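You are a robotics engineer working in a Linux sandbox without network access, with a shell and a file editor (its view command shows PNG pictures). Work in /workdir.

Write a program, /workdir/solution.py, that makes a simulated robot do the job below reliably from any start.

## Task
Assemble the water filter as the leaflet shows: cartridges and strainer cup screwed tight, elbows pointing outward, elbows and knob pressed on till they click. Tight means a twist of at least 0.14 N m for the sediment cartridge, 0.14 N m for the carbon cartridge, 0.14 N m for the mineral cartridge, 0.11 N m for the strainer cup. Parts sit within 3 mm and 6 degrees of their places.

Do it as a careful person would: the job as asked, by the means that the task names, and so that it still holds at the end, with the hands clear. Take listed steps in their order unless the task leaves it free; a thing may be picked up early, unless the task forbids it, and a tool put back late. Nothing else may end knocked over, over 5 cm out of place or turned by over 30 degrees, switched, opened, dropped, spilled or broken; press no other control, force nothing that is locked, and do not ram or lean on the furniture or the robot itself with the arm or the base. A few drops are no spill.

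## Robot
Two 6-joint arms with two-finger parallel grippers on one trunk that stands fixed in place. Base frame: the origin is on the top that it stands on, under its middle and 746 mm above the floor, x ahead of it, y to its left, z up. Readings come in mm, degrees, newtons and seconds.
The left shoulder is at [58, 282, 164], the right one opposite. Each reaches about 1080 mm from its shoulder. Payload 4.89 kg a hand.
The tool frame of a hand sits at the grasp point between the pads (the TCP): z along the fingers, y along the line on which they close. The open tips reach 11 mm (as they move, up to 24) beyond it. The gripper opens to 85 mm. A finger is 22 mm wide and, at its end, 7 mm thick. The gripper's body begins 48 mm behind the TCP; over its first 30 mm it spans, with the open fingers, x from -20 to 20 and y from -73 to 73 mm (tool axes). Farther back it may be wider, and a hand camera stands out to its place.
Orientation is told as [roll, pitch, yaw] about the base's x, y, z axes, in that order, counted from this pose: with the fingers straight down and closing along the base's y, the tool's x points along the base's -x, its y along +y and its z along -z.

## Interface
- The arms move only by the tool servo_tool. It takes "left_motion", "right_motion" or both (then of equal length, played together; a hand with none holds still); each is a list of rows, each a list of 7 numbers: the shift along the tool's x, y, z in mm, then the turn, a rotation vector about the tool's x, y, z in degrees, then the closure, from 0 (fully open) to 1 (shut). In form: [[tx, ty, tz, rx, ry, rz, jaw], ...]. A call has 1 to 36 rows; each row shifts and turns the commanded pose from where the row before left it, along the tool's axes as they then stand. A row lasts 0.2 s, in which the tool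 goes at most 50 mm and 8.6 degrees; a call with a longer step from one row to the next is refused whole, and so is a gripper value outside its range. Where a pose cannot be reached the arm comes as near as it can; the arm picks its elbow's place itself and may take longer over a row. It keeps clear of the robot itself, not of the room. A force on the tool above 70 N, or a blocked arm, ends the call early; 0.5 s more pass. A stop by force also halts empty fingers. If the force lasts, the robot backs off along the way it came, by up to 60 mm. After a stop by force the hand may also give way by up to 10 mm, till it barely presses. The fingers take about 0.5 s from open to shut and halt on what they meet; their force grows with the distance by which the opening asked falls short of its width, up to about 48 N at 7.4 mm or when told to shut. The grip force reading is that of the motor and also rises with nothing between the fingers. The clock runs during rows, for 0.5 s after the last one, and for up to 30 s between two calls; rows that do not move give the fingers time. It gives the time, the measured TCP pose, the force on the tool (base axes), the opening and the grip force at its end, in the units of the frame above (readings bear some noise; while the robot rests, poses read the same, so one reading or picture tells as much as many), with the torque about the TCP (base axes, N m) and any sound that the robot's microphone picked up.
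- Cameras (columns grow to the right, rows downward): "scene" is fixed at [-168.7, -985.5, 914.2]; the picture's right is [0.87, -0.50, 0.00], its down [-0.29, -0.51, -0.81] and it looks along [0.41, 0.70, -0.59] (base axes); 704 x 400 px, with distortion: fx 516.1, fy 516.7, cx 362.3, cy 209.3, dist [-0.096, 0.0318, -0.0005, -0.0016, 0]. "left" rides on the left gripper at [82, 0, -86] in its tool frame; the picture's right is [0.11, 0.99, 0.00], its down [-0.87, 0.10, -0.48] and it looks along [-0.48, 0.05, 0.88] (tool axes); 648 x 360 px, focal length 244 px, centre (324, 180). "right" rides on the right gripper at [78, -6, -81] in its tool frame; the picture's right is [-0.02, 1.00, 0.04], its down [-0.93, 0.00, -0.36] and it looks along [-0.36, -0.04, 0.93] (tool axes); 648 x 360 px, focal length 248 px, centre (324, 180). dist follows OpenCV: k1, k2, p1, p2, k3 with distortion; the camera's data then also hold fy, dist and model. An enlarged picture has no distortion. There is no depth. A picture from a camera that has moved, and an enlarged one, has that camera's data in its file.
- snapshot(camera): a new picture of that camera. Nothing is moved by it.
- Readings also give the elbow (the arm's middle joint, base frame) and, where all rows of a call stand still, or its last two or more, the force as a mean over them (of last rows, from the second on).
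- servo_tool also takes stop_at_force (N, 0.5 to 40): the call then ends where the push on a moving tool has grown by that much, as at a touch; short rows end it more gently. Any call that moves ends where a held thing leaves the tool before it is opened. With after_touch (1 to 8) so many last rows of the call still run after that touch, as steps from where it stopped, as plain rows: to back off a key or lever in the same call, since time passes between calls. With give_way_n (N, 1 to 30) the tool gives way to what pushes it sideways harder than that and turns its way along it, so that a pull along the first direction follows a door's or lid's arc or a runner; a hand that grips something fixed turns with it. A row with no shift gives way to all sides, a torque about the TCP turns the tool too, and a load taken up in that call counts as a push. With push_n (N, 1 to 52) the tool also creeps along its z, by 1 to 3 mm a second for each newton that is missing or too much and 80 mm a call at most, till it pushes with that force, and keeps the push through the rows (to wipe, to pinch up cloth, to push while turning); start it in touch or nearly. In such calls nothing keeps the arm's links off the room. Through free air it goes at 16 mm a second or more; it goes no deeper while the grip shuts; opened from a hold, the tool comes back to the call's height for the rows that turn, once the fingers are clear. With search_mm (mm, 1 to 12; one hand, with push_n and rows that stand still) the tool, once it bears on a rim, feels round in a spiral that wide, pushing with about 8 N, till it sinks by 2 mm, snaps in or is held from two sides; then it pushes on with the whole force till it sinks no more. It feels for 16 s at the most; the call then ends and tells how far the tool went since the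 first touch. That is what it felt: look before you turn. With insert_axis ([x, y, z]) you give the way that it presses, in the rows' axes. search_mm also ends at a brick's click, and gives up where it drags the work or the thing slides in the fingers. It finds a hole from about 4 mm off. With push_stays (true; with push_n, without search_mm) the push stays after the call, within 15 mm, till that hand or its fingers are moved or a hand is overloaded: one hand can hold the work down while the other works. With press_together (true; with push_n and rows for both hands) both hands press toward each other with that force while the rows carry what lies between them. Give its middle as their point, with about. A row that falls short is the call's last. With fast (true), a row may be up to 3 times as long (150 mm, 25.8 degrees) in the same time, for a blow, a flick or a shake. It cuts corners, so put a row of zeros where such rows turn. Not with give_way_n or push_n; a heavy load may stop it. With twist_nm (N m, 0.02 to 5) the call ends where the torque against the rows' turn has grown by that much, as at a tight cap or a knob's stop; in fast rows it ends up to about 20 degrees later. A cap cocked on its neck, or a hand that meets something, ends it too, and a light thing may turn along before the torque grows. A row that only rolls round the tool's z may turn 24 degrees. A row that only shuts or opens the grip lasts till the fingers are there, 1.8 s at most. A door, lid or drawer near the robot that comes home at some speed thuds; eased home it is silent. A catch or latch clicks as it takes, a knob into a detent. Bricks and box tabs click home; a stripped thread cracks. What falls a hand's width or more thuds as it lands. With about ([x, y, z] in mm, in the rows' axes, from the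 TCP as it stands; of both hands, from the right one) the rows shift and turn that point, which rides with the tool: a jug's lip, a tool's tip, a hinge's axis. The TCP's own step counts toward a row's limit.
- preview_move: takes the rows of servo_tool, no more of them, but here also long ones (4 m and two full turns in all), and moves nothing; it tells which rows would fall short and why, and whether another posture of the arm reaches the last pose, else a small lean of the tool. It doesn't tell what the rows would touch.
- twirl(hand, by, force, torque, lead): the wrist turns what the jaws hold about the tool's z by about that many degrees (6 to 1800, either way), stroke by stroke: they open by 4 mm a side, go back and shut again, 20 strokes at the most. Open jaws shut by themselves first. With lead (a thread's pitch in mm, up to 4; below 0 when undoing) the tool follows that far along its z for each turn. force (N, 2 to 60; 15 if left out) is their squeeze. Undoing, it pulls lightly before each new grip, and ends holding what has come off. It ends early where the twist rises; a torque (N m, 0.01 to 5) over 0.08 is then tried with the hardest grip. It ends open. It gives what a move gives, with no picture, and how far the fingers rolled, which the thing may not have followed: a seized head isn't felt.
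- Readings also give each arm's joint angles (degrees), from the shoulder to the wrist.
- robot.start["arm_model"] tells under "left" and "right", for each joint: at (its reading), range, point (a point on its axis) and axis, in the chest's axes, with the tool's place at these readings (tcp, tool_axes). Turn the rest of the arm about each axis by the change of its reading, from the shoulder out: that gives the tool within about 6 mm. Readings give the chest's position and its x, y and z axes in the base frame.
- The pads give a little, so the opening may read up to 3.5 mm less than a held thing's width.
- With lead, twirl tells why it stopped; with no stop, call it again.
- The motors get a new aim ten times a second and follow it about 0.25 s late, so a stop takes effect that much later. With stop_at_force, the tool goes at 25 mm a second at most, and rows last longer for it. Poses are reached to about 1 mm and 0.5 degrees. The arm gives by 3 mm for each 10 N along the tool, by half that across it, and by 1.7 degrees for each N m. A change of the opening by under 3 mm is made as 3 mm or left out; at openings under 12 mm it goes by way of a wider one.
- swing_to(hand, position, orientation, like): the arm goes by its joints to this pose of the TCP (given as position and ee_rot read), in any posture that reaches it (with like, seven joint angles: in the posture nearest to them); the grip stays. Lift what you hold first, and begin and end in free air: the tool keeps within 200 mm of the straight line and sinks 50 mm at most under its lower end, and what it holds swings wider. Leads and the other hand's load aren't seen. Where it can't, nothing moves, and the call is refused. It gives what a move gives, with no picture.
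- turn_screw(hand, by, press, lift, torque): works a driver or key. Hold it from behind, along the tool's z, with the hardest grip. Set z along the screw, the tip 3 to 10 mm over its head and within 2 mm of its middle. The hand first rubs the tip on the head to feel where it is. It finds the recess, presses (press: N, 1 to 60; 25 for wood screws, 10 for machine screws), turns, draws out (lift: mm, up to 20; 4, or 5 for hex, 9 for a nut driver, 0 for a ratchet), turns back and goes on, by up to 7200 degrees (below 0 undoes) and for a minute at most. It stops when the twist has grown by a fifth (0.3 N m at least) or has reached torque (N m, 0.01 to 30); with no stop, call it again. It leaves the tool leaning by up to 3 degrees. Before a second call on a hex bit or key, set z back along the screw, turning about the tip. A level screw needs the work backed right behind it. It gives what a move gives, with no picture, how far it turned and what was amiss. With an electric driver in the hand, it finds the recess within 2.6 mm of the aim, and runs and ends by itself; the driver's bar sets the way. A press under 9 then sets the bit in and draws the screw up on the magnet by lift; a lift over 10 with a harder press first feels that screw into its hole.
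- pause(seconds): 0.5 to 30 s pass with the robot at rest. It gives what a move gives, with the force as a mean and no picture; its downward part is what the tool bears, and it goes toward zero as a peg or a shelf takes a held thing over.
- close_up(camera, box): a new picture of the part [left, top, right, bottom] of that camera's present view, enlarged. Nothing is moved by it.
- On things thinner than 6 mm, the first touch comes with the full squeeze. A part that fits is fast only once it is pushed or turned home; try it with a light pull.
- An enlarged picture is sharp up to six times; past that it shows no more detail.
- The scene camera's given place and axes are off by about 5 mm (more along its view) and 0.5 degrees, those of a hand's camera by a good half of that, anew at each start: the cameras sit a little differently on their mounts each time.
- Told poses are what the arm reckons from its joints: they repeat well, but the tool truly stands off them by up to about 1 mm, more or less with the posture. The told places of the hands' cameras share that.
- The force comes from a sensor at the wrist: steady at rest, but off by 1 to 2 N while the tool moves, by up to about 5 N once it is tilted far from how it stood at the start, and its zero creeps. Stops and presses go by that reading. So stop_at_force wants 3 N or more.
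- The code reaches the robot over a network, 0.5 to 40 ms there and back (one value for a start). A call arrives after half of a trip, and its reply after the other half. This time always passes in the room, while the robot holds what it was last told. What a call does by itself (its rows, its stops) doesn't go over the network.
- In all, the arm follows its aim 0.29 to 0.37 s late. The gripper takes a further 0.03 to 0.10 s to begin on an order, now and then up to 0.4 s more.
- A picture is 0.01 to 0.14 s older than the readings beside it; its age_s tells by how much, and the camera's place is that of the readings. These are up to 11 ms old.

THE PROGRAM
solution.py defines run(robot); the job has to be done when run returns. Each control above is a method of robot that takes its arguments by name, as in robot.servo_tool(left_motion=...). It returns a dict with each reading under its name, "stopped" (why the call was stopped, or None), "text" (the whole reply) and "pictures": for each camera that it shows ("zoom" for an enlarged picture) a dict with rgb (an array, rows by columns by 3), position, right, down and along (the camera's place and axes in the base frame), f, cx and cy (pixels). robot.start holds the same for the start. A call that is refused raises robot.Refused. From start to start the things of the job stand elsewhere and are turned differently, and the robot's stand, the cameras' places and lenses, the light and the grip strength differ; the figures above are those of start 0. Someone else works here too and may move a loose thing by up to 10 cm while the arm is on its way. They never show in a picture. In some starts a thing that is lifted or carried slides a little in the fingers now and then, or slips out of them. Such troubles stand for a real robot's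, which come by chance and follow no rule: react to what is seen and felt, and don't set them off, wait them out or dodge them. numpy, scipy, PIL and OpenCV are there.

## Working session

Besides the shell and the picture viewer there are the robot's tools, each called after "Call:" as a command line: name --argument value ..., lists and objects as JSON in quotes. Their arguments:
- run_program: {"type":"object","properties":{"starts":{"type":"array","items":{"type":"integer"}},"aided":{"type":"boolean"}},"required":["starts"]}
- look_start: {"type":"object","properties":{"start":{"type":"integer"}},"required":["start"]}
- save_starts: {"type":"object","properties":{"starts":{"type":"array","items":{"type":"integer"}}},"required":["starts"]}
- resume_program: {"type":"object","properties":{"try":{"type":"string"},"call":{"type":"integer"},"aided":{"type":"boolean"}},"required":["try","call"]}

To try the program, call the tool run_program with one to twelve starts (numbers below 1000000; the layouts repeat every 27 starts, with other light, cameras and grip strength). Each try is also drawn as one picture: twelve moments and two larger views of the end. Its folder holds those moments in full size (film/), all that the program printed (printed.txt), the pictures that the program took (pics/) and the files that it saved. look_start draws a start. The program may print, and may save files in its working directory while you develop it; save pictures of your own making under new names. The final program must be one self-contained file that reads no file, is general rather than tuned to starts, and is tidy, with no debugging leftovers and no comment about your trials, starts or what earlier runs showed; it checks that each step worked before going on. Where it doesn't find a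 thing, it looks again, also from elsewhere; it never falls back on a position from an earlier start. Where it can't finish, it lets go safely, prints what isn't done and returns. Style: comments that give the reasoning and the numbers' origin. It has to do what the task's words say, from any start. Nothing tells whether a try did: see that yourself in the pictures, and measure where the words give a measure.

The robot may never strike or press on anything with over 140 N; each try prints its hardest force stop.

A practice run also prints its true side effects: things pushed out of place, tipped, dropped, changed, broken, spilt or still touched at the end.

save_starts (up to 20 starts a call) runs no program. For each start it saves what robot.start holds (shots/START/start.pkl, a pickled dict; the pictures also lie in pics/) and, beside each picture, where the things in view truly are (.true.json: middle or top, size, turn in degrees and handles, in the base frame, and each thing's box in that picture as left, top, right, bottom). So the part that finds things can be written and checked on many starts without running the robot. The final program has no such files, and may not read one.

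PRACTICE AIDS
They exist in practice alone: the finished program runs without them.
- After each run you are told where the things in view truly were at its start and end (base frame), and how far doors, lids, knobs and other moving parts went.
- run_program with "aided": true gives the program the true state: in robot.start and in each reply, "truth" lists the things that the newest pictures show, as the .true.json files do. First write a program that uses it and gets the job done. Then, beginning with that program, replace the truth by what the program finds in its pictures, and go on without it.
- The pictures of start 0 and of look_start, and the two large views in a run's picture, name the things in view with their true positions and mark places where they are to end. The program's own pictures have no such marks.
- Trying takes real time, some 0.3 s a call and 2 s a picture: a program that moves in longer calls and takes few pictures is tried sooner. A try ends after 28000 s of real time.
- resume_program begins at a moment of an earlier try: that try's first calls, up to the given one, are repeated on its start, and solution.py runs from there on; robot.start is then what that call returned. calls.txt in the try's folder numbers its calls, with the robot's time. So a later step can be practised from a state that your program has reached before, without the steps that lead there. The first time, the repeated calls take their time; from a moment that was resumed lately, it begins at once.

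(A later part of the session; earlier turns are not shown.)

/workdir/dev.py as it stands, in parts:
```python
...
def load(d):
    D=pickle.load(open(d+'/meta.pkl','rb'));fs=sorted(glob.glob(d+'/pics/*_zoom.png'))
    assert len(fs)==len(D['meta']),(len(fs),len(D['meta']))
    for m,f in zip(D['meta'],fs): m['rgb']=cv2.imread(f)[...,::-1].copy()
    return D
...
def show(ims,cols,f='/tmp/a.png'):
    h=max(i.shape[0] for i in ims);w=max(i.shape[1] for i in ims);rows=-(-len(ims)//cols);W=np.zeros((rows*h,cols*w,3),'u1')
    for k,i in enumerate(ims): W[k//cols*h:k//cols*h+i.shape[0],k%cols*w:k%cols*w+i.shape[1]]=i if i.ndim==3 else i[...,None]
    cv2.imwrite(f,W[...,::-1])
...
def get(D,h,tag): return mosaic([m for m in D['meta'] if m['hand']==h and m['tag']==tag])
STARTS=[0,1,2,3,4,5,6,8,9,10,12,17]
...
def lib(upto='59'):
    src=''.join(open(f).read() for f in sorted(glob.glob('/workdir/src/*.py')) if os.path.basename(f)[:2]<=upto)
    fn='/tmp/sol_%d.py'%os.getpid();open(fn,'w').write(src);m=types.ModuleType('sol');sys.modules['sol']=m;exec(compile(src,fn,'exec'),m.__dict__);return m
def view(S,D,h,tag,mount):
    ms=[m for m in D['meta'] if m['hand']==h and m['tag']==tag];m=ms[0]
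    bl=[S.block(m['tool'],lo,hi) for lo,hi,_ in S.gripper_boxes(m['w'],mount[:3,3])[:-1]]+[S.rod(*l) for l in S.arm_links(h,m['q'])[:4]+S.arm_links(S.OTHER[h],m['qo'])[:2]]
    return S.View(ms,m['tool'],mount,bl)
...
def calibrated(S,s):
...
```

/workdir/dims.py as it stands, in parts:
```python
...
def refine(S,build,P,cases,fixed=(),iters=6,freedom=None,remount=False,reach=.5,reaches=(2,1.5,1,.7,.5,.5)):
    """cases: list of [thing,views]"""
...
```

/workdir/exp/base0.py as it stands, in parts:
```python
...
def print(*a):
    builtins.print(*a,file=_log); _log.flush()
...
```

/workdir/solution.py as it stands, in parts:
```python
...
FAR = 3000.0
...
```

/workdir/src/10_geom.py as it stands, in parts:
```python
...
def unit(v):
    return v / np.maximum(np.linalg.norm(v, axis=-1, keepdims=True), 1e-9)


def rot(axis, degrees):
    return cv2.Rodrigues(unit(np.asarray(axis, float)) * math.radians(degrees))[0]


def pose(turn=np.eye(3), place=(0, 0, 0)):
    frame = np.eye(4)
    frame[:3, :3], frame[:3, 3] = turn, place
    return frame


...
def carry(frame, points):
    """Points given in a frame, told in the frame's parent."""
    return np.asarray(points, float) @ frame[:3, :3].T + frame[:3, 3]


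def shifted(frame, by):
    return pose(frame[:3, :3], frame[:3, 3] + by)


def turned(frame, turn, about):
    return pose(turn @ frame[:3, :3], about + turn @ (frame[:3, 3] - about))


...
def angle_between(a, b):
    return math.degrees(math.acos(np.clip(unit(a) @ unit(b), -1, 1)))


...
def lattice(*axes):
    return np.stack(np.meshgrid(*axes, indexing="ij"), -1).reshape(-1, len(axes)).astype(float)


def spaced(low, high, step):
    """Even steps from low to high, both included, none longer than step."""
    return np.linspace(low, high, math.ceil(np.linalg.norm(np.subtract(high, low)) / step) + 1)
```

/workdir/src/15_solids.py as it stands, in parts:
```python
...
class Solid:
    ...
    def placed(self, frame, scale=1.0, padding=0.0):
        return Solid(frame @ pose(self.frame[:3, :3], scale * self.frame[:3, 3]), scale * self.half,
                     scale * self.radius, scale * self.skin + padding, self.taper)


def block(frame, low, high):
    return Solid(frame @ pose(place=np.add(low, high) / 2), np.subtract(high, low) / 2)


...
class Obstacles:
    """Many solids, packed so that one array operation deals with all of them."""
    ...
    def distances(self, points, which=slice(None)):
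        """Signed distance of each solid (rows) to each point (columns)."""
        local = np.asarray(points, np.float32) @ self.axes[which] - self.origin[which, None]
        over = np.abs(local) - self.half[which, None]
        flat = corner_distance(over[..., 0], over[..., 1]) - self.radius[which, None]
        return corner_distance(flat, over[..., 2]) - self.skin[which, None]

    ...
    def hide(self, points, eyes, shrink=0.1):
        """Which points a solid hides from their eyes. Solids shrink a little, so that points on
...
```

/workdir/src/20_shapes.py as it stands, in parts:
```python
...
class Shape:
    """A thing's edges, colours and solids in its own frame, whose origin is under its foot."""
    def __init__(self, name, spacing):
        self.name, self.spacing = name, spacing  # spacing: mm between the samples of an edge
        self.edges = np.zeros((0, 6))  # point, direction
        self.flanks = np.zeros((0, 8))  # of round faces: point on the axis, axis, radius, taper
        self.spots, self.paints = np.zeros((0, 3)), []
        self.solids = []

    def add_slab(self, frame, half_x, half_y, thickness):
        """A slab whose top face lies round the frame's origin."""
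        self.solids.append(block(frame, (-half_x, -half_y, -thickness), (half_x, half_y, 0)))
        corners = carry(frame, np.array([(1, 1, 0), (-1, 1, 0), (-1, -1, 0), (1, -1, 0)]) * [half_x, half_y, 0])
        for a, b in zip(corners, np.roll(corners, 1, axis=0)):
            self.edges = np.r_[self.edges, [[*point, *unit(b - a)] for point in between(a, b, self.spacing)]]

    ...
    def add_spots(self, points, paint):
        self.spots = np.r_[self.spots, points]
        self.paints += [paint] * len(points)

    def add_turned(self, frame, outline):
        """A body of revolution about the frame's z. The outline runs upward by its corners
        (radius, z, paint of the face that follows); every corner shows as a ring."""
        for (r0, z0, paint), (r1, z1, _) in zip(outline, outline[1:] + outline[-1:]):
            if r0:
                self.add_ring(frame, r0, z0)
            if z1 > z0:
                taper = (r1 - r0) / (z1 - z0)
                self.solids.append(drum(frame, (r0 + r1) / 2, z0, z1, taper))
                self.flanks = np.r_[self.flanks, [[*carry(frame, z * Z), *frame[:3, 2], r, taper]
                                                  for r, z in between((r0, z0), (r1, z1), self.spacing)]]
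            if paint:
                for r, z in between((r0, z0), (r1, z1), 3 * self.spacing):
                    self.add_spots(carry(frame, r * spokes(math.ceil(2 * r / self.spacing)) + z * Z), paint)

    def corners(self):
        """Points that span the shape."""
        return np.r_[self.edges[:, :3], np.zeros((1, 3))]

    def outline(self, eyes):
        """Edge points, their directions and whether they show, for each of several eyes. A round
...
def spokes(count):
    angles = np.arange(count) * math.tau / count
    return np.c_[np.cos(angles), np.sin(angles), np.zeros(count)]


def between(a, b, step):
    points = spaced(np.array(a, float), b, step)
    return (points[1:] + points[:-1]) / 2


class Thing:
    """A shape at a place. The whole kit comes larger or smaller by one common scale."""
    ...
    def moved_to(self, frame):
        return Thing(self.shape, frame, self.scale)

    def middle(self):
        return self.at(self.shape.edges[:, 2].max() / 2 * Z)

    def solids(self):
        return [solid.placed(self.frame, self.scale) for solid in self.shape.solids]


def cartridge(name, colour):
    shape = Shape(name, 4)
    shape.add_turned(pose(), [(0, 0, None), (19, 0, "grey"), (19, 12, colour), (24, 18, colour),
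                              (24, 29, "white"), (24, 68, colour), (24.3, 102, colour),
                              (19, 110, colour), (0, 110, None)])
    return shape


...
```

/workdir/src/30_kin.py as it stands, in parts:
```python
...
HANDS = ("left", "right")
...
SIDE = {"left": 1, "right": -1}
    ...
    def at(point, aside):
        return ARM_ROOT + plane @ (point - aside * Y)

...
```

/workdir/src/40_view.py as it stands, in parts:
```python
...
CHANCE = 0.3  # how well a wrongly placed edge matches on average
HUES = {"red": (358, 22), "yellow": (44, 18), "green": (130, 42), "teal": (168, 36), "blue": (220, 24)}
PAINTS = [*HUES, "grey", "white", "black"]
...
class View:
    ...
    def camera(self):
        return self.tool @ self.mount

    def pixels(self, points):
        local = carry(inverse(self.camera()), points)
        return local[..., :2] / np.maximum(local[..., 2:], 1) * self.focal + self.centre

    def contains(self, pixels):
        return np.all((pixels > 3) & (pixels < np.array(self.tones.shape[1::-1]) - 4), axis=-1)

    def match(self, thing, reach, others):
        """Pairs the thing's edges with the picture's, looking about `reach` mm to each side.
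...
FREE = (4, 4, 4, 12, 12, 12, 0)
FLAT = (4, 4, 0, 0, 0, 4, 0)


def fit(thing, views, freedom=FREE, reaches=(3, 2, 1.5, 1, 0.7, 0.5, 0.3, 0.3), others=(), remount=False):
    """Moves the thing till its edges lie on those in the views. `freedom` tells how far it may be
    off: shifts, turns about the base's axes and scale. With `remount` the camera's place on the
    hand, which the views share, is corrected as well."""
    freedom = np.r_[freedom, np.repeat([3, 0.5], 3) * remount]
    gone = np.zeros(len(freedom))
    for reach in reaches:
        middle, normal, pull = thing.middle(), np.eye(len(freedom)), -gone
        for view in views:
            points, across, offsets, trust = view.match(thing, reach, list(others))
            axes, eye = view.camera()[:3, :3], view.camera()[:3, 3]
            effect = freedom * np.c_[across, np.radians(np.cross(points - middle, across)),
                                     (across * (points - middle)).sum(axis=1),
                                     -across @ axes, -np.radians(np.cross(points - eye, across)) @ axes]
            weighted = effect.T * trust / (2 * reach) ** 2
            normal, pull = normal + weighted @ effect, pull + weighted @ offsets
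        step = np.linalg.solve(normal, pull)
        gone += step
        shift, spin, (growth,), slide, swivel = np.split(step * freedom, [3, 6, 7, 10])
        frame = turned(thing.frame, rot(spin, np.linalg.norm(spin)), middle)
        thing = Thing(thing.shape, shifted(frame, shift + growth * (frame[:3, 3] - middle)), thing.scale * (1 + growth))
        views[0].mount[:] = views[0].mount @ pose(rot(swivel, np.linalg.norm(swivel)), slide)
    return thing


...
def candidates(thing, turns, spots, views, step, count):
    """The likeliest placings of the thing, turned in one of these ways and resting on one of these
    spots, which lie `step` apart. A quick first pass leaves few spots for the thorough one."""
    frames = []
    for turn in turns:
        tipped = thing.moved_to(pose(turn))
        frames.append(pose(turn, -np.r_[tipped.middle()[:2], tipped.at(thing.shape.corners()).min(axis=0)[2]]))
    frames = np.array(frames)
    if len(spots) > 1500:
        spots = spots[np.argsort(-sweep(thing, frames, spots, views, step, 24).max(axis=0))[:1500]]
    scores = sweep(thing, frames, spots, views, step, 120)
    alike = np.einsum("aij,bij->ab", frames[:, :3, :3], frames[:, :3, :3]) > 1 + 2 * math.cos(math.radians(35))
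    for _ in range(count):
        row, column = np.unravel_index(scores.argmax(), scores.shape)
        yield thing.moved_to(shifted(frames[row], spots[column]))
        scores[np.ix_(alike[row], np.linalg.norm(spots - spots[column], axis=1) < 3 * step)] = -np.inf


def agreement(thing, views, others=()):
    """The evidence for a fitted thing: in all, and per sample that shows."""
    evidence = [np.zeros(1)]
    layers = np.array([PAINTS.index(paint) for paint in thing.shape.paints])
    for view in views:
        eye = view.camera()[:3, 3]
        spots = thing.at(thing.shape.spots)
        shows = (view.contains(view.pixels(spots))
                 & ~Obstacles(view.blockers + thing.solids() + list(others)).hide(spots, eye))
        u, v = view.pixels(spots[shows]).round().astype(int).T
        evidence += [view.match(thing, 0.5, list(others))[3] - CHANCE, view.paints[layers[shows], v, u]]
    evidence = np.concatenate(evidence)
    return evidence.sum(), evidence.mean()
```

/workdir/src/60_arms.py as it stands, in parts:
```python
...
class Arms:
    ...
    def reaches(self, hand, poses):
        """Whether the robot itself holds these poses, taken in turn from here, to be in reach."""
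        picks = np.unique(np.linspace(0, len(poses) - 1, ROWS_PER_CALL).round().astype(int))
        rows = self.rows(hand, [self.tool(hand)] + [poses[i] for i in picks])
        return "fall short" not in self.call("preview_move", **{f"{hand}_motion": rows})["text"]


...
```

View /tmp/a.png

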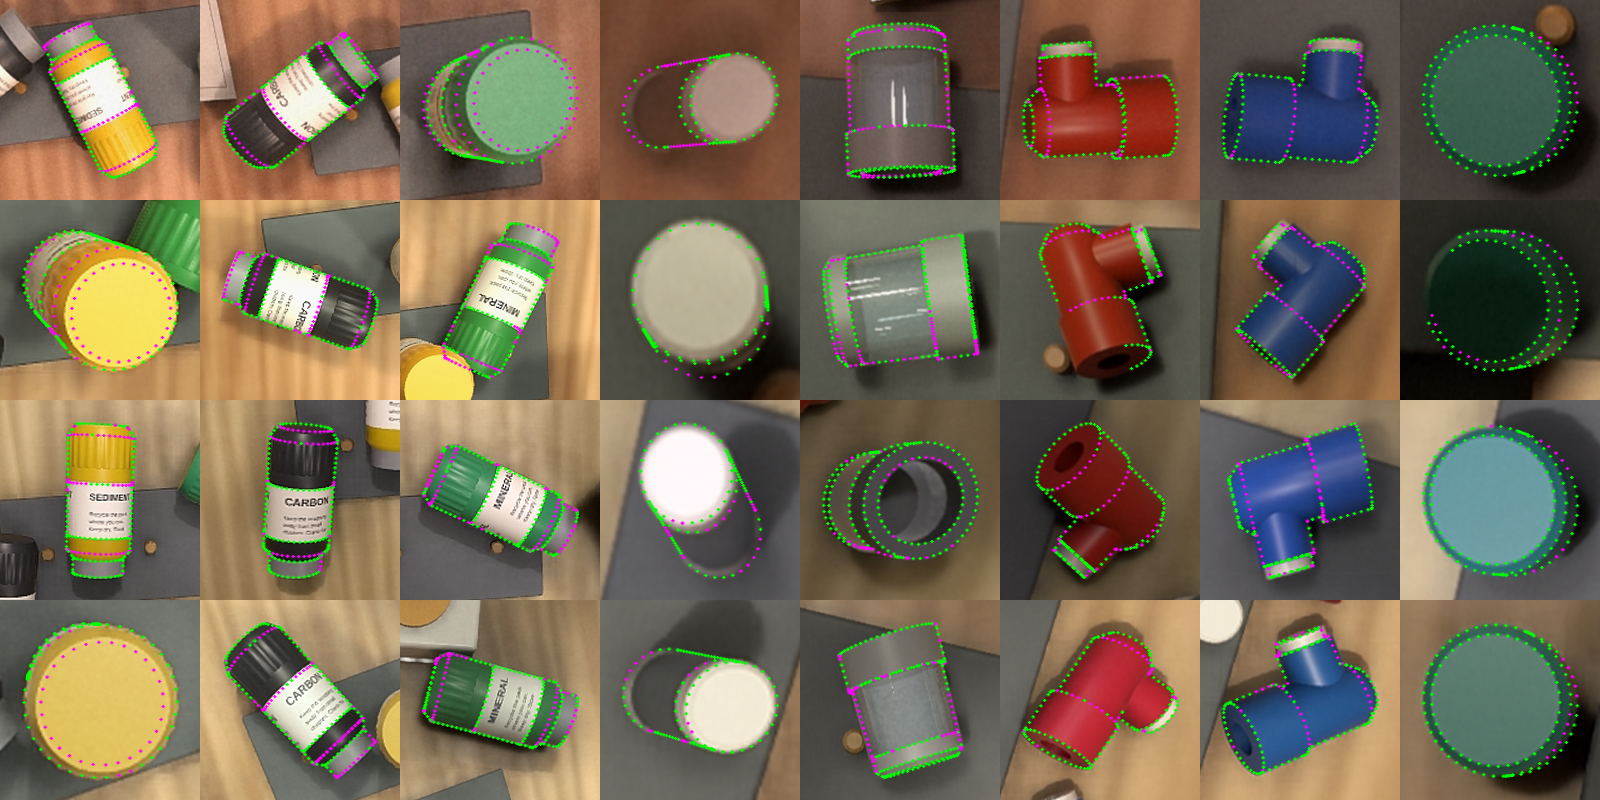

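```bash
cd /workdir && export OMP_NUM_THREADS=1 OPENBLAS_NUM_THREADS=1; (python3 t6.py 2 3 4 8 > /tmp/o1 &  python3 t6.py 9 10 12 17 > /tmp/o2; wait); cat /tmp/o1 /tmp/o2 | cut -c1-62 | awk '/start/{printf "\n"} {printf "%s ", $0}' | sed 's/  */ /g'
cat > t7.py <<'EOF'
from dims import *
S=lib();from sol import *
fits={}
for f in('0','2','9'):fits.update(pickle.load(open('/tmp/fits%s.pkl'%f,'rb')))
def L(sp,*bodies):
    def build(P):
        sh=Shape('x',sp)
        for fr,o in bodies: sh.add_turned(eval(fr,globals(),P),[(r,z,None) for r,z in eval(o,{},P)])
        return sh
    return build
M={'cart':(L(4,('pose()','[(7,0),(r0,0),(r0,z1),(r2,z2),(r2,z3),(r2,z4),(r5,z5),(r6,110),(0,110)]')),dict(r0=19,z1=12,r2=24,z2=18,z3=29,z4=68,r5=24.3,z5=104,r6=21),PARTS[:3],'left'),
'cup':(L(2,('pose()','[(ri,0),(r0,0),(r0,z1),(r1,z1),(r2,z2),(r3,z3),(r4,z4),(0,z4)]')),dict(ri=12.3,r0=16.7,z1=12,r1=15.5,r2=15.3,z2=35,r3=15.3,z3=40,r4=13,z4=42),[CUP],'right'),
'mesh':(L(1.5,('pose()','[(r0,0),(r1,z1),(r2,z2),(0,z2)]')),dict(r0=7,r1=7,z1=27,r2=7,z2=31.5),[MESH],'right'),
'knob':(L(2,('pose()','[(r0,0),(r0,z1),(r1,z1),(r2,z2),(r3,26),(0,26)]')),dict(r0=11,z1=12,r1=15,r2=15,z2=24,r3=13),[KNOB],'right'),
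'elbow':(L(2,('pose()','[(ri,0),(r0,0),(r0,z1),(r1,z1),(r1,z2),(r3,z3),(0,z3)]'),('pose(rot(Y,90),h*Z)','[(s0,5),(s0,x1),(s1,x1),(s1,x2),(0,x2)]')),dict(ri=5.5,r0=11.3,z1=14,r1=9.7,z2=34,r3=6.5,z3=37.7,h=26,s0=7.5,x1=18.5,s1=6.4,x2=21.8),[RED,BLUE],'right')}
class Crop(View):
    def __init__(s,v,T):
        P=v.pixels(T.at(T.shape.edges[:,:3]));lo=np.maximum(P.min(0)-20,0).astype(int);hi=np.maximum(P.max(0)+20,lo+9).astype(int);sl=np.s_[lo[1]:hi[1],lo[0]:hi[0]]
        s.tones,s.slopes,s.centre=v.tones[sl].copy(),v.slopes[sl].copy(),v.centre-lo;s.focal,s.tool,s.mount,s.blockers=v.focal,v.tool,v.mount,v.blockers
C={k:[] for k in M}
for s in STARTS:
    D=calibrated(S,s);V={h:[view(S,D,h,'scan%d'%k,D['mount'][h]) for k in range(3)] for h in HANDS}
    for k,(b,P,shs,h) in M.items():
        for sh in shs:
            T=Thing(sh,fits[s,sh.name],D['man'].scale)
            if np.linalg.norm(T.middle()-D['truth'][sh.name]['centre'])<8:C[k].append([T,[Crop(v,T) for v in V[h]]])
for k,(b,P,shs,h) in M.items(): print(k,len(C[k]));refine(S,b,P,C[k],freedom=FREE,iters=5,reach=.7,reaches=(1.5,1,.7,.5))
EOF
python3 t7.py
```

```text
start 2 cartri [ 0.34 -0.57 0.6 ] 0.6 [ 0.09 0.09 -0.05 -0.07] 0. sedime [-0.3 -0.4 1.7] 1 k 0 [200.9 0.28] alt [79.27 0 carbon [-0.8 0.1 0.4] 0 k 0 [143.05 0.18] alt [28.37 0 minera [-0. -1.1 0.6] 0 k 2 [97.81 0.16] alt [-21.61 -0 fittin [0.31 0.77 0.6 ] 0.1 [ 0.25 0.09 -0.04 -0.05] 0.7 mesh s [ 0.4 -0.2 -0.9] 180 k 1 [165.25 0.38] alt [164.37 strain [0.5 0.3 0.7] -1 k 2 [220.51 0.28] alt [10.06 0.0 red el [1.7 5.2 1. ] -1 k 0 [194.36 0.31] alt [2.49 0. ] blue e [2.8 4.6 1.2] -3 k 0 [207.46 0.31] alt [28.82 0.0 flow k [ 0.7 0. -0.1] 0 k 1 [263.82 0.52] alt [130.04 
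start 3 cartri [ 211.8 -114.98 0.75] -98.3 [ 0.05 0.03 -0.05 - sedime [-1.7 0.5 1.1] -1 k 0 [159.61 0.2 ] alt [56.49 carbon [-1. -1.7 1.2] 0 k 0 [111.85 0.14] alt [-4.6 -0 minera [-0.7 -0.3 1.1] 0 k 0 [134.55 0.18] alt [-4.41 -0 fittin [0.85 0.23 0.75] 0.3 [ 0.15 0.06 -0.04 -0.04] 0.8 mesh s [-0.3 -1. -0.6] 2 k 0 [159.58 0.34] alt [140.72 strain [ 0.3 -0.1 0.1] -1 k 0 [169.54 0.21] alt [41.58 red el [-3.7 -4.6 1.3] -3 k 0 [208.51 0.32] alt [18.22 blue e [-4.6 -1.4 0.3] -1 k 2 [190.3 0.3] alt [15.53 0. flow k [-0.7 -0.5 -0.3] 0 k 0 [224.23 0.42] alt [79.21 0 
start 4 cartri [-0.79 -0.06 0.44] -179.9 [ 0.09 0.09 -0.04 -0.05] sedime [-0.8 0.7 1.8] 0 k 0 [202.09 0.26] alt [67.54 0 carbon [-0.6 0.6 1.1] 1 k 0 [106.63 0.15] alt [41.8 0 minera [-0.4 0.1 -0.4] 3 k 0 [164.97 0.21] alt [-20.69 fittin [0.33 0.68 0.44] -0.1 [ 0.25 0.09 -0.03 -0.07] 0.8 mesh s [ 0.3 -0.1 2.4] 1 k 1 [92.26 0.2 ] alt [] far [52. strain [ 0.1 -0.4 1.5] -1 k 7 [185.29 0.23] alt [] far [ red el [-4.7 -0.6 1. ] 0 k 0 [248.28 0.36] alt [58.86 0 blue e [-4.4 -0.8 0.9] -1 k 9 [199.33 0.32] alt [29.59 flow k [ 0.1 0.2 -0.3] 0 k 1 [208.26 0.4 ] alt [68.96 0 
start 8 cartri [-0.16 -0.48 -0.07] 0.4 [ 0.13 0.13 -0.06 -0.06] 0. sedime [ 0.5 0.1 -0.3] 1 k 0 [216.7 0.27] alt [44.1 0 carbon [ 0.8 -0.1 0.7] 0 k 0 [139.9 0.17] alt [-7.26 -0 minera [-0. 1.7 1. ] -1 k 0 [172.81 0.22] alt [-4.71 - fittin [ 0.01 1.17 -0.07] 0.1 [ 0.3 0.16 0.01 -0.08] 0. mesh s [-1.1 -0. -0.3] 1 k 1 [86.45 0.18] alt [82.9 0.1 strain [-0.5 0.4 0.5] 0 k 10 [195.98 0.25] alt [16.15 red el [ 1. -4.9 -0.6] -1 k 2 [222.51 0.33] alt [53.75 blue e [4.6 1.3 1.2] -2 k 4 [196.43 0.31] alt [36.82 0.0 flow k [-0.5 -0.4 -0.2] 0 k 1 [231.76 0.45] alt [77.86 0 
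start 9 cartri [-0.26 -0.45 -0.32] -179.7 [ 0.12 0.07 -0.01 -0.02] sedime [ 0.3 -0.6 -0.2] 1 k 0 [208.99 0.26] alt [29.02 0 carbon [0.1 0.6 0.9] 0 k 0 [168.09 0.22] alt [23.09 0.03 minera [-1.3 -0.2 -0.1] 0 k 0 [230.27 0.29] alt [-2.27 -0 fittin [ 1.2 0.24 -0.32] -0.3 [ 0.25 0.11 -0.03 -0.09] 0 mesh s [-0.4 -0.2 0. ] 2 k 0 [166.82 0.36] alt [152.3 strain [0.9 0.9 0.5] -2 k 3 [225.24 0.39] alt [94.24 0.1 red el [-1. 4.4 1.9] -2 k 0 [208.67 0.32] alt [67.87 blue e [-2.9 3.6 1.6] -3 k 0 [245.12 0.35] alt [21.98 flow k [1.1 0.4 0.8] 0 k 1 [245.38 0.48] alt [116.92 0. 
start 10 cartri [ 1.26 -0.4 0.59] 179.7 [0.14 0.14 0.08 0.08] 0.6 sedime [ 0.9 -0.4 2.3] 1 k 0 [162.68 0.23] alt [32.89 0 carbon [0.7 0.4 0.7] 0 k 0 [160.56 0.2 ] alt [20.69 0.03 minera [0.6 1. 0.9] 0 k 2 [112.51 0.19] alt [7.73 0.01] fittin [0.43 0.01 0.59] -0.5 [ 0.16 0.04 -0.04 -0.06] 0.7 mesh s [ 0.4 0.3 -0.8] 0 k 0 [157.4 0.32] alt [145.31 strain [ 1.2 0.3 -0.6] -2 k 6 [150.08 0.2 ] alt [-9.61 - red el [2. 4.2 0.4] -3 k 0 [213.16 0.31] alt [85.7 0.1 blue e [-3.5 -0.7 1.7] -2 k 1 [194.46 0.33] alt [62.75 flow k [ 0. 0.1 -1.3] 1 k 0 [250.92 0.5 ] alt [125.58 
start 12 cartri [ 0.28 -1.26 -0.21] 179.5 [ 0.08 0.08 -0.02 -0.02] sedime [ 0.5 -0.8 -0.5] 0 k 0 [182.03 0.23] alt [5.4 0.0 carbon [0.1 0.7 0.1] 0 k 0 [158.68 0.2 ] alt [33.89 0.04 minera [1.1 0.1 1.2] 2 k 0 [158.06 0.21] alt [14.67 0.02 fittin [ 1.11 0.82 -0.21] -0.3 [ 0.19 0.03 -0.04 -0.05] 0 mesh s [ 1.3 0.6 -0.7] 1 k 1 [139.76 0.29] alt [126.54 strain [0.2 0.1 0.6] 0 k 3 [137.22 0.18] alt [4.6 0.01] red el [ 5.1 -0.7 1.1] -1 k 0 [220.45 0.33] alt [55.15 blue e [-1.2 -3.1 0.1] -2 k 1 [204.27 0.34] alt [23.23 flow k [ 1.3 0.1 -1.4] 1 k 1 [222.27 0.43] alt [89.3 0 
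start 17 cartri [1.17 0.34 0.33] 179.8 [0.22 0.22 0.11 0.04] 0.6 sedime [ 0.8 -0.7 0.7] 1 k 0 [219.09 0.27] alt [38.08 0 carbon [ 0.4 -0.2 1.8] 1 k 0 [155.08 0.19] alt [19.96 0 minera [320.4 110.8 1.8] 1 k 1 [103.39 0.13] alt [-23.1 fittin [ 1.15 -0.06 0.33] -0.3 [ 0.22 0.08 -0.02 -0.04] 0 mesh s [ 0.2 -0.6 0.3] 2 k 0 [123.08 0.26] alt [113.89 strain [ 0.5 -0. 1.4] -1 k 4 [149.85 0.18] alt [5.67 0. red el [-1.4 3.8 1.1] -3 k 0 [180.16 0.27] alt [33.81 blue e [1.3 4.1 1. ] -2 k 0 [145.63 0.23] alt [40.8 0.0 flow k [ 1.2 -0.1 -0.3] 2 k 0 [149.54 0.28] alt [53.96 0 cart 35
0 0.663 {'r0': 19.63, 'z1': 13.23, 'r2': 24.19, 'z2': 17.99, 'z3': 29.68, 'z4': 69.5, 'r5': 24.4, 'z5': 104.06, 'r6': 20.98}
4 0.658 {'r0': 19.92, 'z1': 13.35, 'r2': 24.26, 'z2': 18.07, 'z3': 29.78, 'z4': 70.45, 'r5': 24.55, 'z5': 102.85, 'r6': 20.96}
cup 12
0 0.738 {'ri': 12.05, 'r0': 16.78, 'z1': 12.11, 'r1': 15.98, 'r2': 15.67, 'z2': 35.04, 'r3': 15.59, 'z3': 40.42, 'r4': 13.26, 'z4': 42.16}
4 0.69 {'ri': 11.99, 'r0': 16.83, 'z1': 12.08, 'r1': 16.17, 'r2': 15.94, 'z2': 35.06, 'r3': 15.89, 'z3': 40.31, 'r4': 13.54, 'z4': 42.21}
mesh 12
0 0.846 {'r0': 6.8, 'r1': 7.0, 'z1': 26.95, 'r2': 7.08, 'z2': 30.12}
4 0.8 {'r0': 6.82, 'r1': 6.96, 'z1': 25.36, 'r2': 7.09, 'z2': 28.55}
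knob 12
0 0.869 {'r0': 11.05, 'z1': 11.23, 'r1': 14.71, 'r2': 14.91, 'z2': 23.41, 'r3': 13.12}
4 0.81 {'r0': 11.06, 'z1': 11.04, 'r1': 14.65, 'r2': 14.91, 'z2': 23.36, 'r3': 13.07}
elbow 24
0 0.715 {'ri': 5.33, 'r0': 11.33, 'z1': 14.0, 'r1': 9.72, 'z2': 34.61, 'r3': 6.36, 'z3': 38.06, 'h': 26.81, 's0': 7.74, 'x1': 18.74, 's1': 6.76, 'x2': 22.04}
4 0.667 {'ri': 5.26, 'r0': 11.33, 'z1': 14.0, 'r1': 9.73, 'z2': 34.63, 'r3': 6.46, 'z3': 38.13, 'h': 27.01, 's0': 7.82, 'x1': 18.78, 's1': 6.88, 'x2': 22.14}
```

```bash
cd /workdir && git add -A >/dev/null; git commit -qm "vision core"
python3 - <<'EOF'
import json,glob
for s in(0,27,54,1,28):
    T={}
    for f in glob.glob('shots/%d/pics/*.true.json'%s):
        for t in json.load(open(f))['things']:T[t['name']]=t
    print(s,[(T[k]['centre'],T[k]['yaw'],T[k]['size'][0]) for k in('filter manifold','strainer cup','sediment cartridge') if k in T])
names=set()
for f in glob.glob('shots/*/pics/*.true.json'):
    names|={t['name'] for t in json.load(open(f))['things']}
print(names)
from dev import *
D=load('runs/011_start17')
show([cv2.resize(get(D,h,k)['rgb'],(500,400),interpolation=cv2.INTER_AREA) for h,k in(('left','scan0'),('left','scan1'),('left','over'))],3)
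EOF
```

```text
0 [([309.0, -2.0, 20.0], -70.0, 274.0), ([299.0, -188.0, 21.0], 100.0, 35.0), ([324.0, 240.0, 28.0], 23.0, 50.0)]
27 [([309.0, -2.0, 20.0], -70.0, 274.0), ([299.0, -188.0, 21.0], 100.0, 35.0), ([324.0, 240.0, 28.0], 23.0, 50.0)]
54 [([309.0, -2.0, 20.0], -70.0, 274.0), ([299.0, -188.0, 21.0], 100.0, 35.0), ([324.0, 240.0, 28.0], 23.0, 50.0)]
1 [([212.0, -68.0, 25.0], 178.0, 282.0), ([259.0, -217.0, 26.0], -165.0, 36.0), ([228.0, 225.0, 67.0], 131.0, 51.0)]
28 [([212.0, -68.0, 25.0], 178.0, 282.0), ([259.0, -217.0, 26.0], -165.0, 36.0), ([228.0, 225.0, 67.0], 131.0, 51.0)]
{'mineral cartridge', 'sediment cartridge', 'flow knob', 'water filter leaflet', 'mesh strainer', 'fittings board', 'cartridge board', 'red elbow', 'strainer cup', 'filter manifold', 'blue elbow', 'carbon cartridge'}bash: git: command not found
bash: git: command not found
```

View /tmp/a.png

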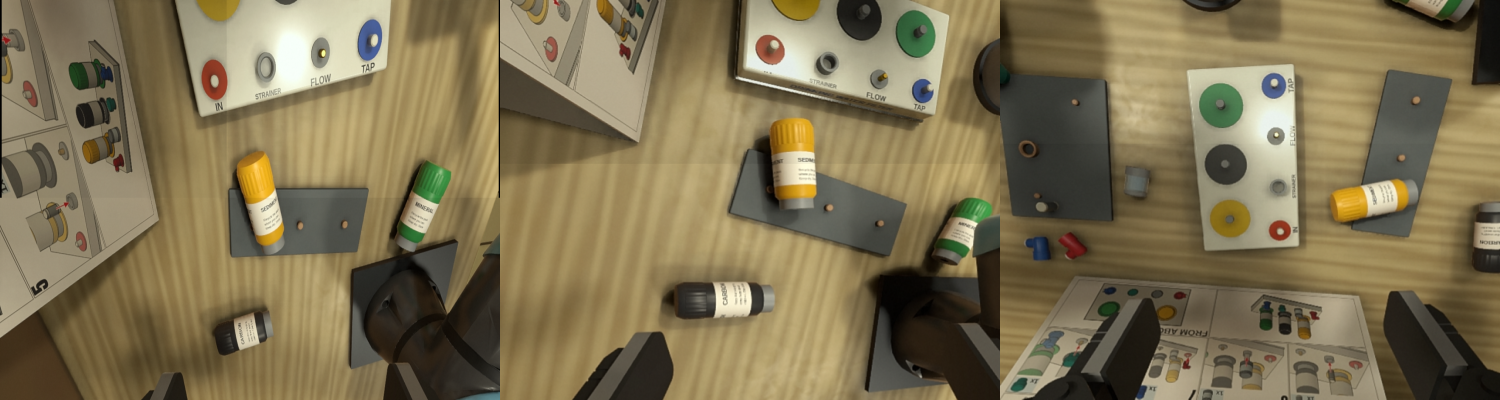

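```bash
cd /workdir && rm -f .gitignore && python3 - <<'EOF'
s=open('src/20_shapes.py').read()
a=s.index('def cartridge(')
s=s[:a].rstrip()+'\n'
s=s.replace('''    def corners(self):
        """Points that span the shape."""
        return np.r_[self.edges[:, :3], np.zeros((1, 3))]

''','')
s=s.replace('''        self.solids = []
''','''        self.surface, self.solids = np.zeros((1, 3)), []
''')
s=s.replace('''                self.flanks = np.r_[self.flanks, [[*carry(frame, z * Z), *frame[:3, 2], r, taper]
                                                  for r, z in between((r0, z0), (r1, z1), self.spacing)]]
''','''                for r, z in between((r0, z0), (r1, z1), self.spacing):
                    self.flanks = np.r_[self.flanks, [[*carry(frame, z * Z), *frame[:3, 2], r, taper]]]
                for r, z in spaced((r0, z0), (r1, z1), 2.5 * self.spacing):
                    self.surface = np.r_[self.surface, carry(frame, r * spokes(24) + z * Z)]
''')
s=s.replace('''    def solids(self):
        return [solid.placed(self.frame, self.scale) for solid in self.shape.solids]
''','''    def surface(self):
        return self.at(self.shape.surface)

    def lean(self):
        return angle_between(self.frame[:3, 2], Z)

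    def solids(self, padding=0.0):
        return [solid.placed(self.frame, self.scale, padding) for solid in self.shape.solids]
''')
open('src/20_shapes.py','w').write(s)
EOF
cat > src/25_kit.py <<'EOF'


# ---------------------------------------------------------------------------
# The kit. Its sizes, at scale 1, were measured in close-ups.
# ---------------------------------------------------------------------------

DECK = 34.0  # height of the manifold's top
DISC = 2.0  # thickness of the coloured discs on it
BOARD_TOP = 10.0


class Part(Shape):
    """A loose part. It goes by its foot onto the manifold's `port` (x, y), where it is "screwed",
    "pressed" or just "set". Fingers may take it at the `grip_heights`, of which the first is best."""

    def __init__(self, name, spacing, port, fastening, grip_heights, foot=DECK + DISC):
        super().__init__(name, spacing)
        self.seat, self.fastening, self.grip_heights = np.array([*port, foot]), fastening, grip_heights
        self.spout = None  # if it has one, along its x: the heading wanted on the manifold

    def rests(self):
        """The ways in which it comes to rest, close enough together for a fit to take over."""
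        yaws = [rot(Z, yaw) for yaw in range(0, 360, 12)]
        if self.spout is None:
            return [np.eye(3), rot(Y, 180)] + [yaw @ rot(X, 90) for yaw in yaws]
        return [yaw @ rest for yaw in yaws
                for rest in (np.eye(3), rot(Y, 94) @ rot(Z, 82), rot(Y, 94) @ rot(Z, -82))]


def cartridge(name, colour, port):
    part = Part(name, 4, port, "screwed", (96, 78, 55, 32))
    part.add_turned(pose(), [(7, 0, None), (19.8, 0, "grey"), (19.8, 13.2, colour), (24.2, 18, colour),
                             (24.2, 29.8, "white"), (24.2, 70.2, colour), (24.5, 104, colour),
                             (21, 110, colour), (0, 110, None)])
    return part


def mesh():
    part = Part("mesh strainer", 1.5, (-36, -42), "set", (27, 16), DECK)
    part.add_turned(pose(), [(0, 0, None), (6.9, 0, "grey"), (7, 27, None), (7, 30.5, None),
                             (5.7, 32, "white"), (0, 32, None)])
    return part


def cup():
    part = Part("strainer cup", 2, (-36, -42), "screwed", (30, 19), DECK)
    part.add_turned(pose(), [(12, 0, None), (16.8, 0, "grey"), (16.8, 12, None), (16, 12, None),
                             (15.9, 35, "grey"), (15.9, 40.2, None), (13.5, 42, "grey"), (0, 42, None)])
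    return part


def elbow(name, colour, port, spout):
    part = Part(name, 2, port, "pressed", (28, 6))
    part.add_turned(pose(), [(5.3, 0, None), (11.3, 0, colour), (11.3, 14, None), (9.7, 14, colour),
                             (9.7, 34.6, colour), (6.4, 38, colour), (0, 38, None)])
    part.add_turned(pose(rot(Y, 90), 27 * Z), [(7.8, 5, colour), (7.8, 18.8, None), (6.8, 18.8, None),
                                               (6.8, 22.1, None), (0, 22.1, None)])
    part.spout = spout
    return part


def knob():
    part = Part("flow knob", 2, (36, -42), "pressed", (20,))
    part.add_turned(pose(), [(0, 0, "teal"), (11, 0, "teal"), (11, 11.2, "teal"), (14.7, 11.2, "teal"),
                             (14.9, 23.4, None), (13.1, 26, "teal"), (0, 26, None)])
    return part


def manifold():
    shape = Shape("manifold", 3)
    shape.add_slab(pose(place=31.5 * Z), 129.7, 69.7, 31.5)  # its rounded rim shows at this height
    shape.solids += [block(pose(), (-126, -66, 0), (126, 66, DECK)), block(pose(), (-132, -72, 0), (132, 72, 6))]
    shape.add_spots(lattice(np.arange(-120, 121, 20), [-13], [DECK]), "white")
    for x, y, radius, colour, stud, height in [
            (-80, 28, 29, "yellow", 5.3, 15), (0, 28, 29, "black", 5.3, 15), (80, 28, 29, "green", 5.3, 15),
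            (-102, -42, 16, "red", 4.8, 14.5), (102, -42, 16, "blue", 4.8, 14.5), (36, -42, 12, "grey", 3.3, 12.3)]:
        shape.add_turned(pose(place=(x, y, DECK)), [(radius, 0, None), (radius, DISC, colour), (stud, DISC, None),
                                                    (stud, height, None), (0, height, None)])
    shape.add_turned(pose(place=(-36, -42, DECK)), [(11.6, 0, None), (11.6, 10.4, None), (8.5, 10.4, None)])
    return shape


def board(name, half_x, half_y, pegs):
    shape = Shape(name, 4)
    shape.add_slab(pose(place=BOARD_TOP * Z), half_x, half_y, BOARD_TOP)
    shape.add_spots(lattice(spaced(8 - half_x, half_x - 8, 25), spaced(8 - half_y, half_y - 8, 25), [BOARD_TOP]), "grey")
    for x, y, radius in pegs:
        shape.add_turned(pose(place=(x, y, BOARD_TOP)), [(radius, 0, None), (radius, 7, None), (0, 7, None)])
    return shape


def leaflet():
    """An A3 sheet that leans back by 30 degrees, with steps for the stand behind it."""
    shape, sheet = Shape("leaflet", 6), pose(rot(X, 60), (0, 75, 135))
    shape.add_slab(sheet, 210, 150, 20)
    shape.add_spots(carry(sheet, lattice(spaced(-200, 200, 25), [-140, 0, 140], [0])), "grey")
    shape.solids += [block(pose(), (-210, front, 0), (210, 195, 1.7 * front)) for front in range(20, 141, 30)]
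    return shape


MANIFOLD, LEAFLET = manifold(), leaflet()
BOARDS = (board("cartridge board", 45, 120, [(0, -80, 4.5), (0, 0, 4.5), (0, 80, 4.5)]),
          board("fittings board", 75, 105, [(30, 70, 4), (-35, -70, 4), (35, 0, 12)]))
# In the leaflet's order.
PARTS = (cartridge("sediment cartridge", "yellow", (-80, 28)), cartridge("carbon cartridge", "black", (0, 28)),
         cartridge("mineral cartridge", "green", (80, 28)), mesh(), cup(),
         elbow("red elbow", "red", (-102, -42), 180), elbow("blue elbow", "blue", (102, -42), 0), knob())
EOF
python3 - <<'EOF'
s=open('/workdir/src/40_view.py').read()
s=s.replace("tipped.at(thing.shape.corners()).min(axis=0)[2]","tipped.surface()[:, 2].min()")
a=s.index('def agreement(')
s=s[:a]+'''class Sighting:
    """A fitted thing with the evidence for it: `weight` in all, which ranks rival fits, and
    `quality` per sample in sight. A coloured thing counts for nothing without its colour."""

    def __init__(self, thing, views, others=(), reach=0.5):
        layers = np.array([PAINTS.index(paint) for paint in thing.shape.paints])
        spots, evidence, colour = thing.at(thing.shape.spots), [np.zeros(20)], 0.0
        for view in views:
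            shows = view.contains(view.pixels(spots)) & ~Obstacles(
                view.blockers + thing.solids() + list(others)).hide(spots, view.camera()[:3, 3])
            u, v = view.pixels(spots[shows]).round().astype(int).T
            paints = view.paints[layers[shows], v, u].astype(float)
            evidence += [view.match(thing, reach, list(others))[3] - CHANCE, paints]
            colour += paints[layers[shows] < len(HUES)].sum()
        evidence = np.concatenate(evidence) - (colour < 0)
        self.thing, self.weight, self.quality = thing, evidence.sum(), evidence.mean()


def best_fit(guesses, views, freedom=FREE, reaches=FINE, others=(), retries=0):
    """The best of the fits from these guesses. Since a fit can stick on a neighbouring edge, it is
    then retried from a little aside."""
    def attempt(guess):
        return Sighting(fit(guess, views, freedom, reaches, others), views, others, max(reaches[-1], 0.5))

    best = max(map(attempt, guesses), key=lambda sighting: sighting.weight)
    for nudge in np.random.default_rng(0).normal(0, 0.6, (retries, 6)) * freedom[:6]:
        frame = turned(best.thing.frame, rot(nudge[3:], np.linalg.norm(nudge[3:])), best.thing.middle())
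        rival = attempt(best.thing.moved_to(shifted(frame, nudge[:3])))
        if rival.weight > best.weight + 0.03 * abs(best.weight):
            best = rival
    return best
'''
s=s.replace("FLAT = (4, 4, 0, 0, 0, 4, 0)\n","FLAT = (4, 4, 0, 0, 0, 3, 0)\nFINE, COARSE = (3, 2, 1.5, 1, 0.7, 0.5, 0.3, 0.3), (6, 5, 4, 3, 2, 1.5, 1, 1)\n").replace("reaches=(3, 2, 1.5, 1, 0.7, 0.5, 0.3, 0.3)","reaches=FINE")
open('/workdir/src/40_view.py','w').write(s)
EOF
cat > src/45_table.py <<'EOF'


# ---------------------------------------------------------------------------
# What is known of the table
# ---------------------------------------------------------------------------

SEEN = 0.1  # the least quality of a sighting that is believed


class Table:
    """The things as they were last seen."""

    def __init__(self):
        self.things = {}  # by shape
        self.mounted = []  # the parts that are done; they go with the manifold

    def height(self):
        return self.things[MANIFOLD].frame[2, 3]

    def scale(self):
        return self.things[MANIFOLD].scale

    def seated(self, part):
        """The part as it is to sit on the manifold."""
        base = self.things[MANIFOLD]
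        return Thing(part, pose(base.frame[:3, :3] @ rot(Z, part.spout or 0), base.at(part.seat)), base.scale)

    def note(self, thing):
        if thing.shape in PARTS and thing.shape.spout is None and 1 < thing.lean() < 179:
            # How a round part is rolled can't be seen; grips are laid out as if its x were level.
            axis = thing.frame[:3, 2]
            level = unit(np.cross(Z, axis))
            thing = thing.moved_to(pose(np.c_[level, np.cross(axis, level), axis], thing.frame[:3, 3]))
        self.things[thing.shape] = thing
        self.things.update({part: self.seated(part) for part in self.mounted})

    def solids(self, without=None):
        return [solid for shape, thing in self.things.items() if shape is not without for solid in thing.solids()]

    def obstacles(self, without=None, margin=0.0):
        """What an arm has to keep off, all but the faces that things lie on padded by the margin.
        A margin below zero lets the fingers nudge loose parts."""
        if LEAFLET not in self.things:  # so far only bounds: the tallest part, the leaflet, the wall
            return [block(pose(), (-FAR, -FAR, -FAR), (FAR, FAR, 135)), block(pose(), (490, -330, 0), (FAR, 440, 200)),
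                    block(pose(), (530, -330, 0), (FAR, 440, 275)), block(pose(), (590, -FAR, 0), (FAR, FAR, FAR))]
        # The wall runs close behind the leaflet's stand, askew by up to 7 degrees either way.
        wall = self.things[LEAFLET].at((0, 210, 0))
        solids = [block(pose(rot(Z, skew), wall), (0, -FAR, -FAR), (FAR, FAR, FAR)) for skew in (-7, 7)]
        solids.append(block(pose(), (-FAR, -FAR, -FAR), (FAR, FAR, self.height())))
        for shape, thing in self.things.items():
            if shape in BOARDS:
                solids += thing.solids()[:1] + thing.solids(np.clip(margin, 0, 1.5))[1:]
            elif shape is not without:
                solids += thing.solids(margin if shape in PARTS and shape not in self.mounted else max(margin, 0))
        return solids

    def spots(self, area, step, heights):
        """Places in the area (two corners) on which a part could rest without being in something."""
        spots = lattice(*(np.arange(low, high, step) for low, high in np.transpose(area)), self.height() + self.scale() * np.array(heights))
        on_deck = Obstacles(self.things[MANIFOLD].solids()[:1]).distances(spots)[0] < 8
        spots = spots[on_deck | (spots[:, 2] < self.height() + DECK / 2)]
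        for shape in self.things.keys() - set(BOARDS):
            spots = spots[Obstacles(self.things[shape].solids()).distances(spots + 8 * Z).min(axis=0) > 0]
        return spots

    def is_possible(self, thing):
        """Whether the thing would neither stick in the table or in another thing."""
        others = Obstacles([solid for shape, other in self.things.items()
                            if shape is not thing.shape and shape not in BOARDS for solid in other.solids()])
        return (thing.surface()[:, 2].min() > self.height() - 4
                and np.mean(others.distances(thing.surface()).min(axis=0) < 0) < 0.15)

    def search(self, shape, surveys):
        """Looks for a part or board in areas, given with their views, and notes it if it is there."""
        model, others, sightings = Thing(shape, pose(), self.scale()), self.solids(), []
        for area, views in surveys:
            if shape in BOARDS:
                guesses = candidates(model, [rot(Z, yaw) for yaw in range(0, 360, 4)], self.spots(area, 7, [0]), views, 7, 12)
                sightings.append(best_fit(guesses, views, FLAT, COARSE, others))
            else:
                step = 1 + shape.spacing
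                guesses = candidates(model, shape.rests(), self.spots(area, step, [0, BOARD_TOP, DECK]), views, step, 14)
                guesses = list(filter(self.is_possible, (fit(guess, views, reaches=FINE[:3]) for guess in guesses)))
                if guesses:
                    sightings.append(best_fit(guesses, views, FREE, FINE[1:], others, retries=6))
        sightings = [sighting for sighting in sightings if sighting.quality > SEEN]
        if sightings:
            self.note(max(sightings, key=lambda sighting: sighting.weight).thing)
EOF
cat > t8.py <<'EOF'
from dev import *
S=lib();from sol import *
ims=[];L=[];bf=S.best_fit
def spy(*a,**k): r=bf(*a,**k);L.append(r);return r
S.best_fit=spy
for s in [int(a) for a in sys.argv[1:]] or STARTS:
    D=calibrated(S,s);man=D['man'];z=man.frame[2,3];T=Table();T.note(man);t=D['truth']['water filter leaflet'];R=rot(Z,t['yaw']);t0=time.time()
    T.note(Thing(LEAFLET,pose(R,np.r_[t['centre'][:2],z]-R[:,1]*96),1))
    sv=[([(10,man.frame[1,3]+SIDE[h]*225-230),(570,man.frame[1,3]+SIDE[h]*225+230)],[view(S,D,h,'scan%d'%k,D['mount'][h]) for k in range(3)]) for h in HANDS]
    print('%2d'%s,end=' ')
    for sh in [PARTS[i] for i in(0,2,5,6,7,1,4,3)]+list(BOARDS):
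        L.clear();T.search(sh,sv);f=T.things.get(sh);t=D['truth'][sh.name];q=sorted([l.quality for l in L])[::-1]
        e=(np.linalg.norm(f.middle()+(f.frame[:3,0]*5.4 if 'elbow' in sh.name else 0)-t['centre']),f.lean()-t['tilt']) if f else (999,0)
        print('%s %.0f/%.0f q%s|'%(sh.name[:3],*e,','.join('%.0f'%(100*max(x,0)) for x in q)),end='')
    print(round(time.time()-t0),flush=True)
EOF
export OMP_NUM_THREADS=1 OPENBLAS_NUM_THREADS=1; (python3 t8.py 0 1 2 3 4 5 > /tmp/o1 &  python3 t8.py 6 8 9 10 12 17 > /tmp/o2; wait); cat /tmp/o1 /tmp/o2
```

```text
 0 sed 1/0 q32,0|min 1/0 q25,0|red 1/-0 q36,1|blu 1/-0 q33|flo 1/1 q43,0|car 1/0 q25,9|str 1/-0 q28|mes 4/11 q13,11|car 1/0 q19,5|fit 1/0 q38,0|39
 1 sed 1/0 q41,0|min 1/1 q33,7|red 1/-1 q38,10|blu 1/-1 q28,0|flo 1/1 q38,0|car 2/-0 q31,0|str 1/-1 q31|mes 1/1 q31,6|car 3/0 q29,14|fit 1/0 q41,0|38
 2 sed 1/0 q40,2|min 1/0 q30,0|red 1/-0 q35,0|blu 0/-0 q35,0|flo 1/0 q52,0|car 1/-0 q26,1|str 1/-0 q35|mes 1/0 q31,7|car 1/0 q26,2|fit 1/0 q44,3|39
 3 sed 1/-0 q31,6|min 1/0 q28,10|red 1/-1 q35,0|blu 1/-1 q35,0|flo 1/1 q40,0|car 1/-0 q23,11|str 1/-1 q27|mes 1/1 q28,3|car 2/0 q24,9|fit 1/0 q37,0|37
 4 sed 1/-0 q33,0|min 1/0 q31,5|red 1/-0 q40,0|blu 1/-0 q35,0|flo 0/0 q39,0|car 1/0 q21,14|str 1/-0 q29,0|mes 1/1 q17,8|car 1/0 q38,7|fit 1/0 q44,0|40
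 5 sed 1/0 q38,5|min 1/0 q32,0|red 0/-0 q41,0|blu 1/-1 q33,0|flo 1/1 q43|car 1/0 q30,0|str 1/-1 q41,1|mes 2/1 q29,7|car 1/0 q33,5|fit 1/0 q42,6|39
 6 sed 1/0 q40,0|min 1/0 q33,6|red 1/-0 q45,0|blu 1/-1 q38,0|flo 11/171 q17,0|car 2/0 q30,0|str 1/0 q38|mes 1/1 q35,6|car 0/0 q35,17|fit 1/0 q45,10|40
 8 sed 1/-0 q38,6|min 1/0 q33,1|red 1/-1 q29,10|blu 1/-0 q36,0|flo 1/1 q43,0|car 1/0 q26,2|str 1/-0 q28|mes 1/179 q19,7|car 1/0 q31,5|fit 1/0 q46,10|39
 9 sed 1/0 q35,3|min 1/0 q36,0|red 1/-1 q35,6|blu 1/-1 q36,1|flo 2/1 q48,0|car 0/0 q31,0|str 1/-0 q46|mes 2/3 q31,11|car 1/0 q28,10|fit 1/0 q44,0|39
10 sed 1/0 q32,3|min 1/0 q31,0|red 1/-0 q32,0|blu 2/-1 q32,7|flo 1/0 q50,12|car 0/0 q26,12|str 1/0 q27,0|mes 1/1 q28,9|car 1/0 q32,6|fit 1/0 q35,6|38
12 sed 1/0 q30,0|min 1/0 q29,17|red 1/-0 q40,6|blu 2/-1 q37,0|flo 2/1 q44,0|car 1/0 q28,0|str 1/1 q27|mes 1/1 q25,1|car 1/0 q24,7|fit 2/0 q39,5|40
17 sed 1/0 q35,0|min 1/0 q28,2|red 2/-0 q29,7|blu 2/-1 q23,3|flo 1/2 q29,0|car 1/-0 q25,0|str 1/-1 q20,0|mes 2/2 q22,11|car 1/0 q31,4|fit 1/0 q39,5|40
```

```bash
cd /workdir && cat > t9.py <<'EOF'
from dev import *
S=lib();from sol import *
s=6;D=calibrated(S,s);man=D['man'];T=Table();T.note(man);h='right';sh=PARTS[7];t=D['truth'][sh.name];print(t,man.frame[:3,3])
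area,V=[(10,man.frame[1,3]+SIDE[h]*225-230),(570,man.frame[1,3]+SIDE[h]*225+230)],[view(S,D,h,'scan%d'%k,D['mount'][h]) for k in range(3)]
for c in candidates(Thing(sh,pose(),man.scale),sh.rests(),T.spots(area,3,[0,10,34]),V,3,14):
    f=fit(c,V,reaches=FINE[:3]);g=fit(f,V);print(c.middle()-t['centre'],round(c.lean()),f.middle()-t['centre'],round(f.lean()),T.is_possible(f),round(Sighting(g,V).quality,2))
EOF
python3 t9.py
```

```text
{'name': 'flow knob', 'centre': [246.0, -251.0, 5.0], 'size': [32.0, 32.0, 28.0], 'yaw': 7.0, 'tilt': 0, 'foot_top_z': [-8.0, 19.0]} [310.07 -24.74  -7.9 ]
[-2.   -0.74  0.84] 0 [-0.26  0.12  1.45] 1 True -0.6
[ 1.   -0.74 11.41] 180 [ 0.6   0.16 10.28] 174 True 0.16
[ 1.    2.26 11.41] 0 [0.05 0.34 2.66] 1 True -0.6
[-2.   -0.74  0.84] 180 [-0.22 -0.02  7.27] 175 True 0.13
[130.   -33.74   0.84] 180 [130.78 -33.59  -0.65] 174 True -1.09
[ 1.   -0.74  2.85] 90 [ 0.37 -0.22  2.54] 92 True 0.01
[-2.   -0.74  2.85] 90 [-0.78 -0.78  2.68] 92 True 0.0
[130.   -33.74   0.84] 0 [131.85 -34.     0.16] 6 True -1.12
[ 1.   -0.74  2.85] 90 [ 0.27 -0.28  4.51] 96 True -0.01
[130.   -30.74  11.41] 180 [130.75 -31.71  11.48] 176 True -1.07
[ 1.   -0.74  2.85] 90 [0.38 0.09 3.52] 95 True -0.02
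[-2.    2.26  2.85] 90 [-1.34  1.77  3.14] 89 True -0.02
[-2.   -0.74  2.85] 90 [-1.66 -1.54  2.6 ] 95 True -0.04
[ 1.   -0.74 13.42] 90 [ 1.32  0.19 14.41] 89 True -0.05
```

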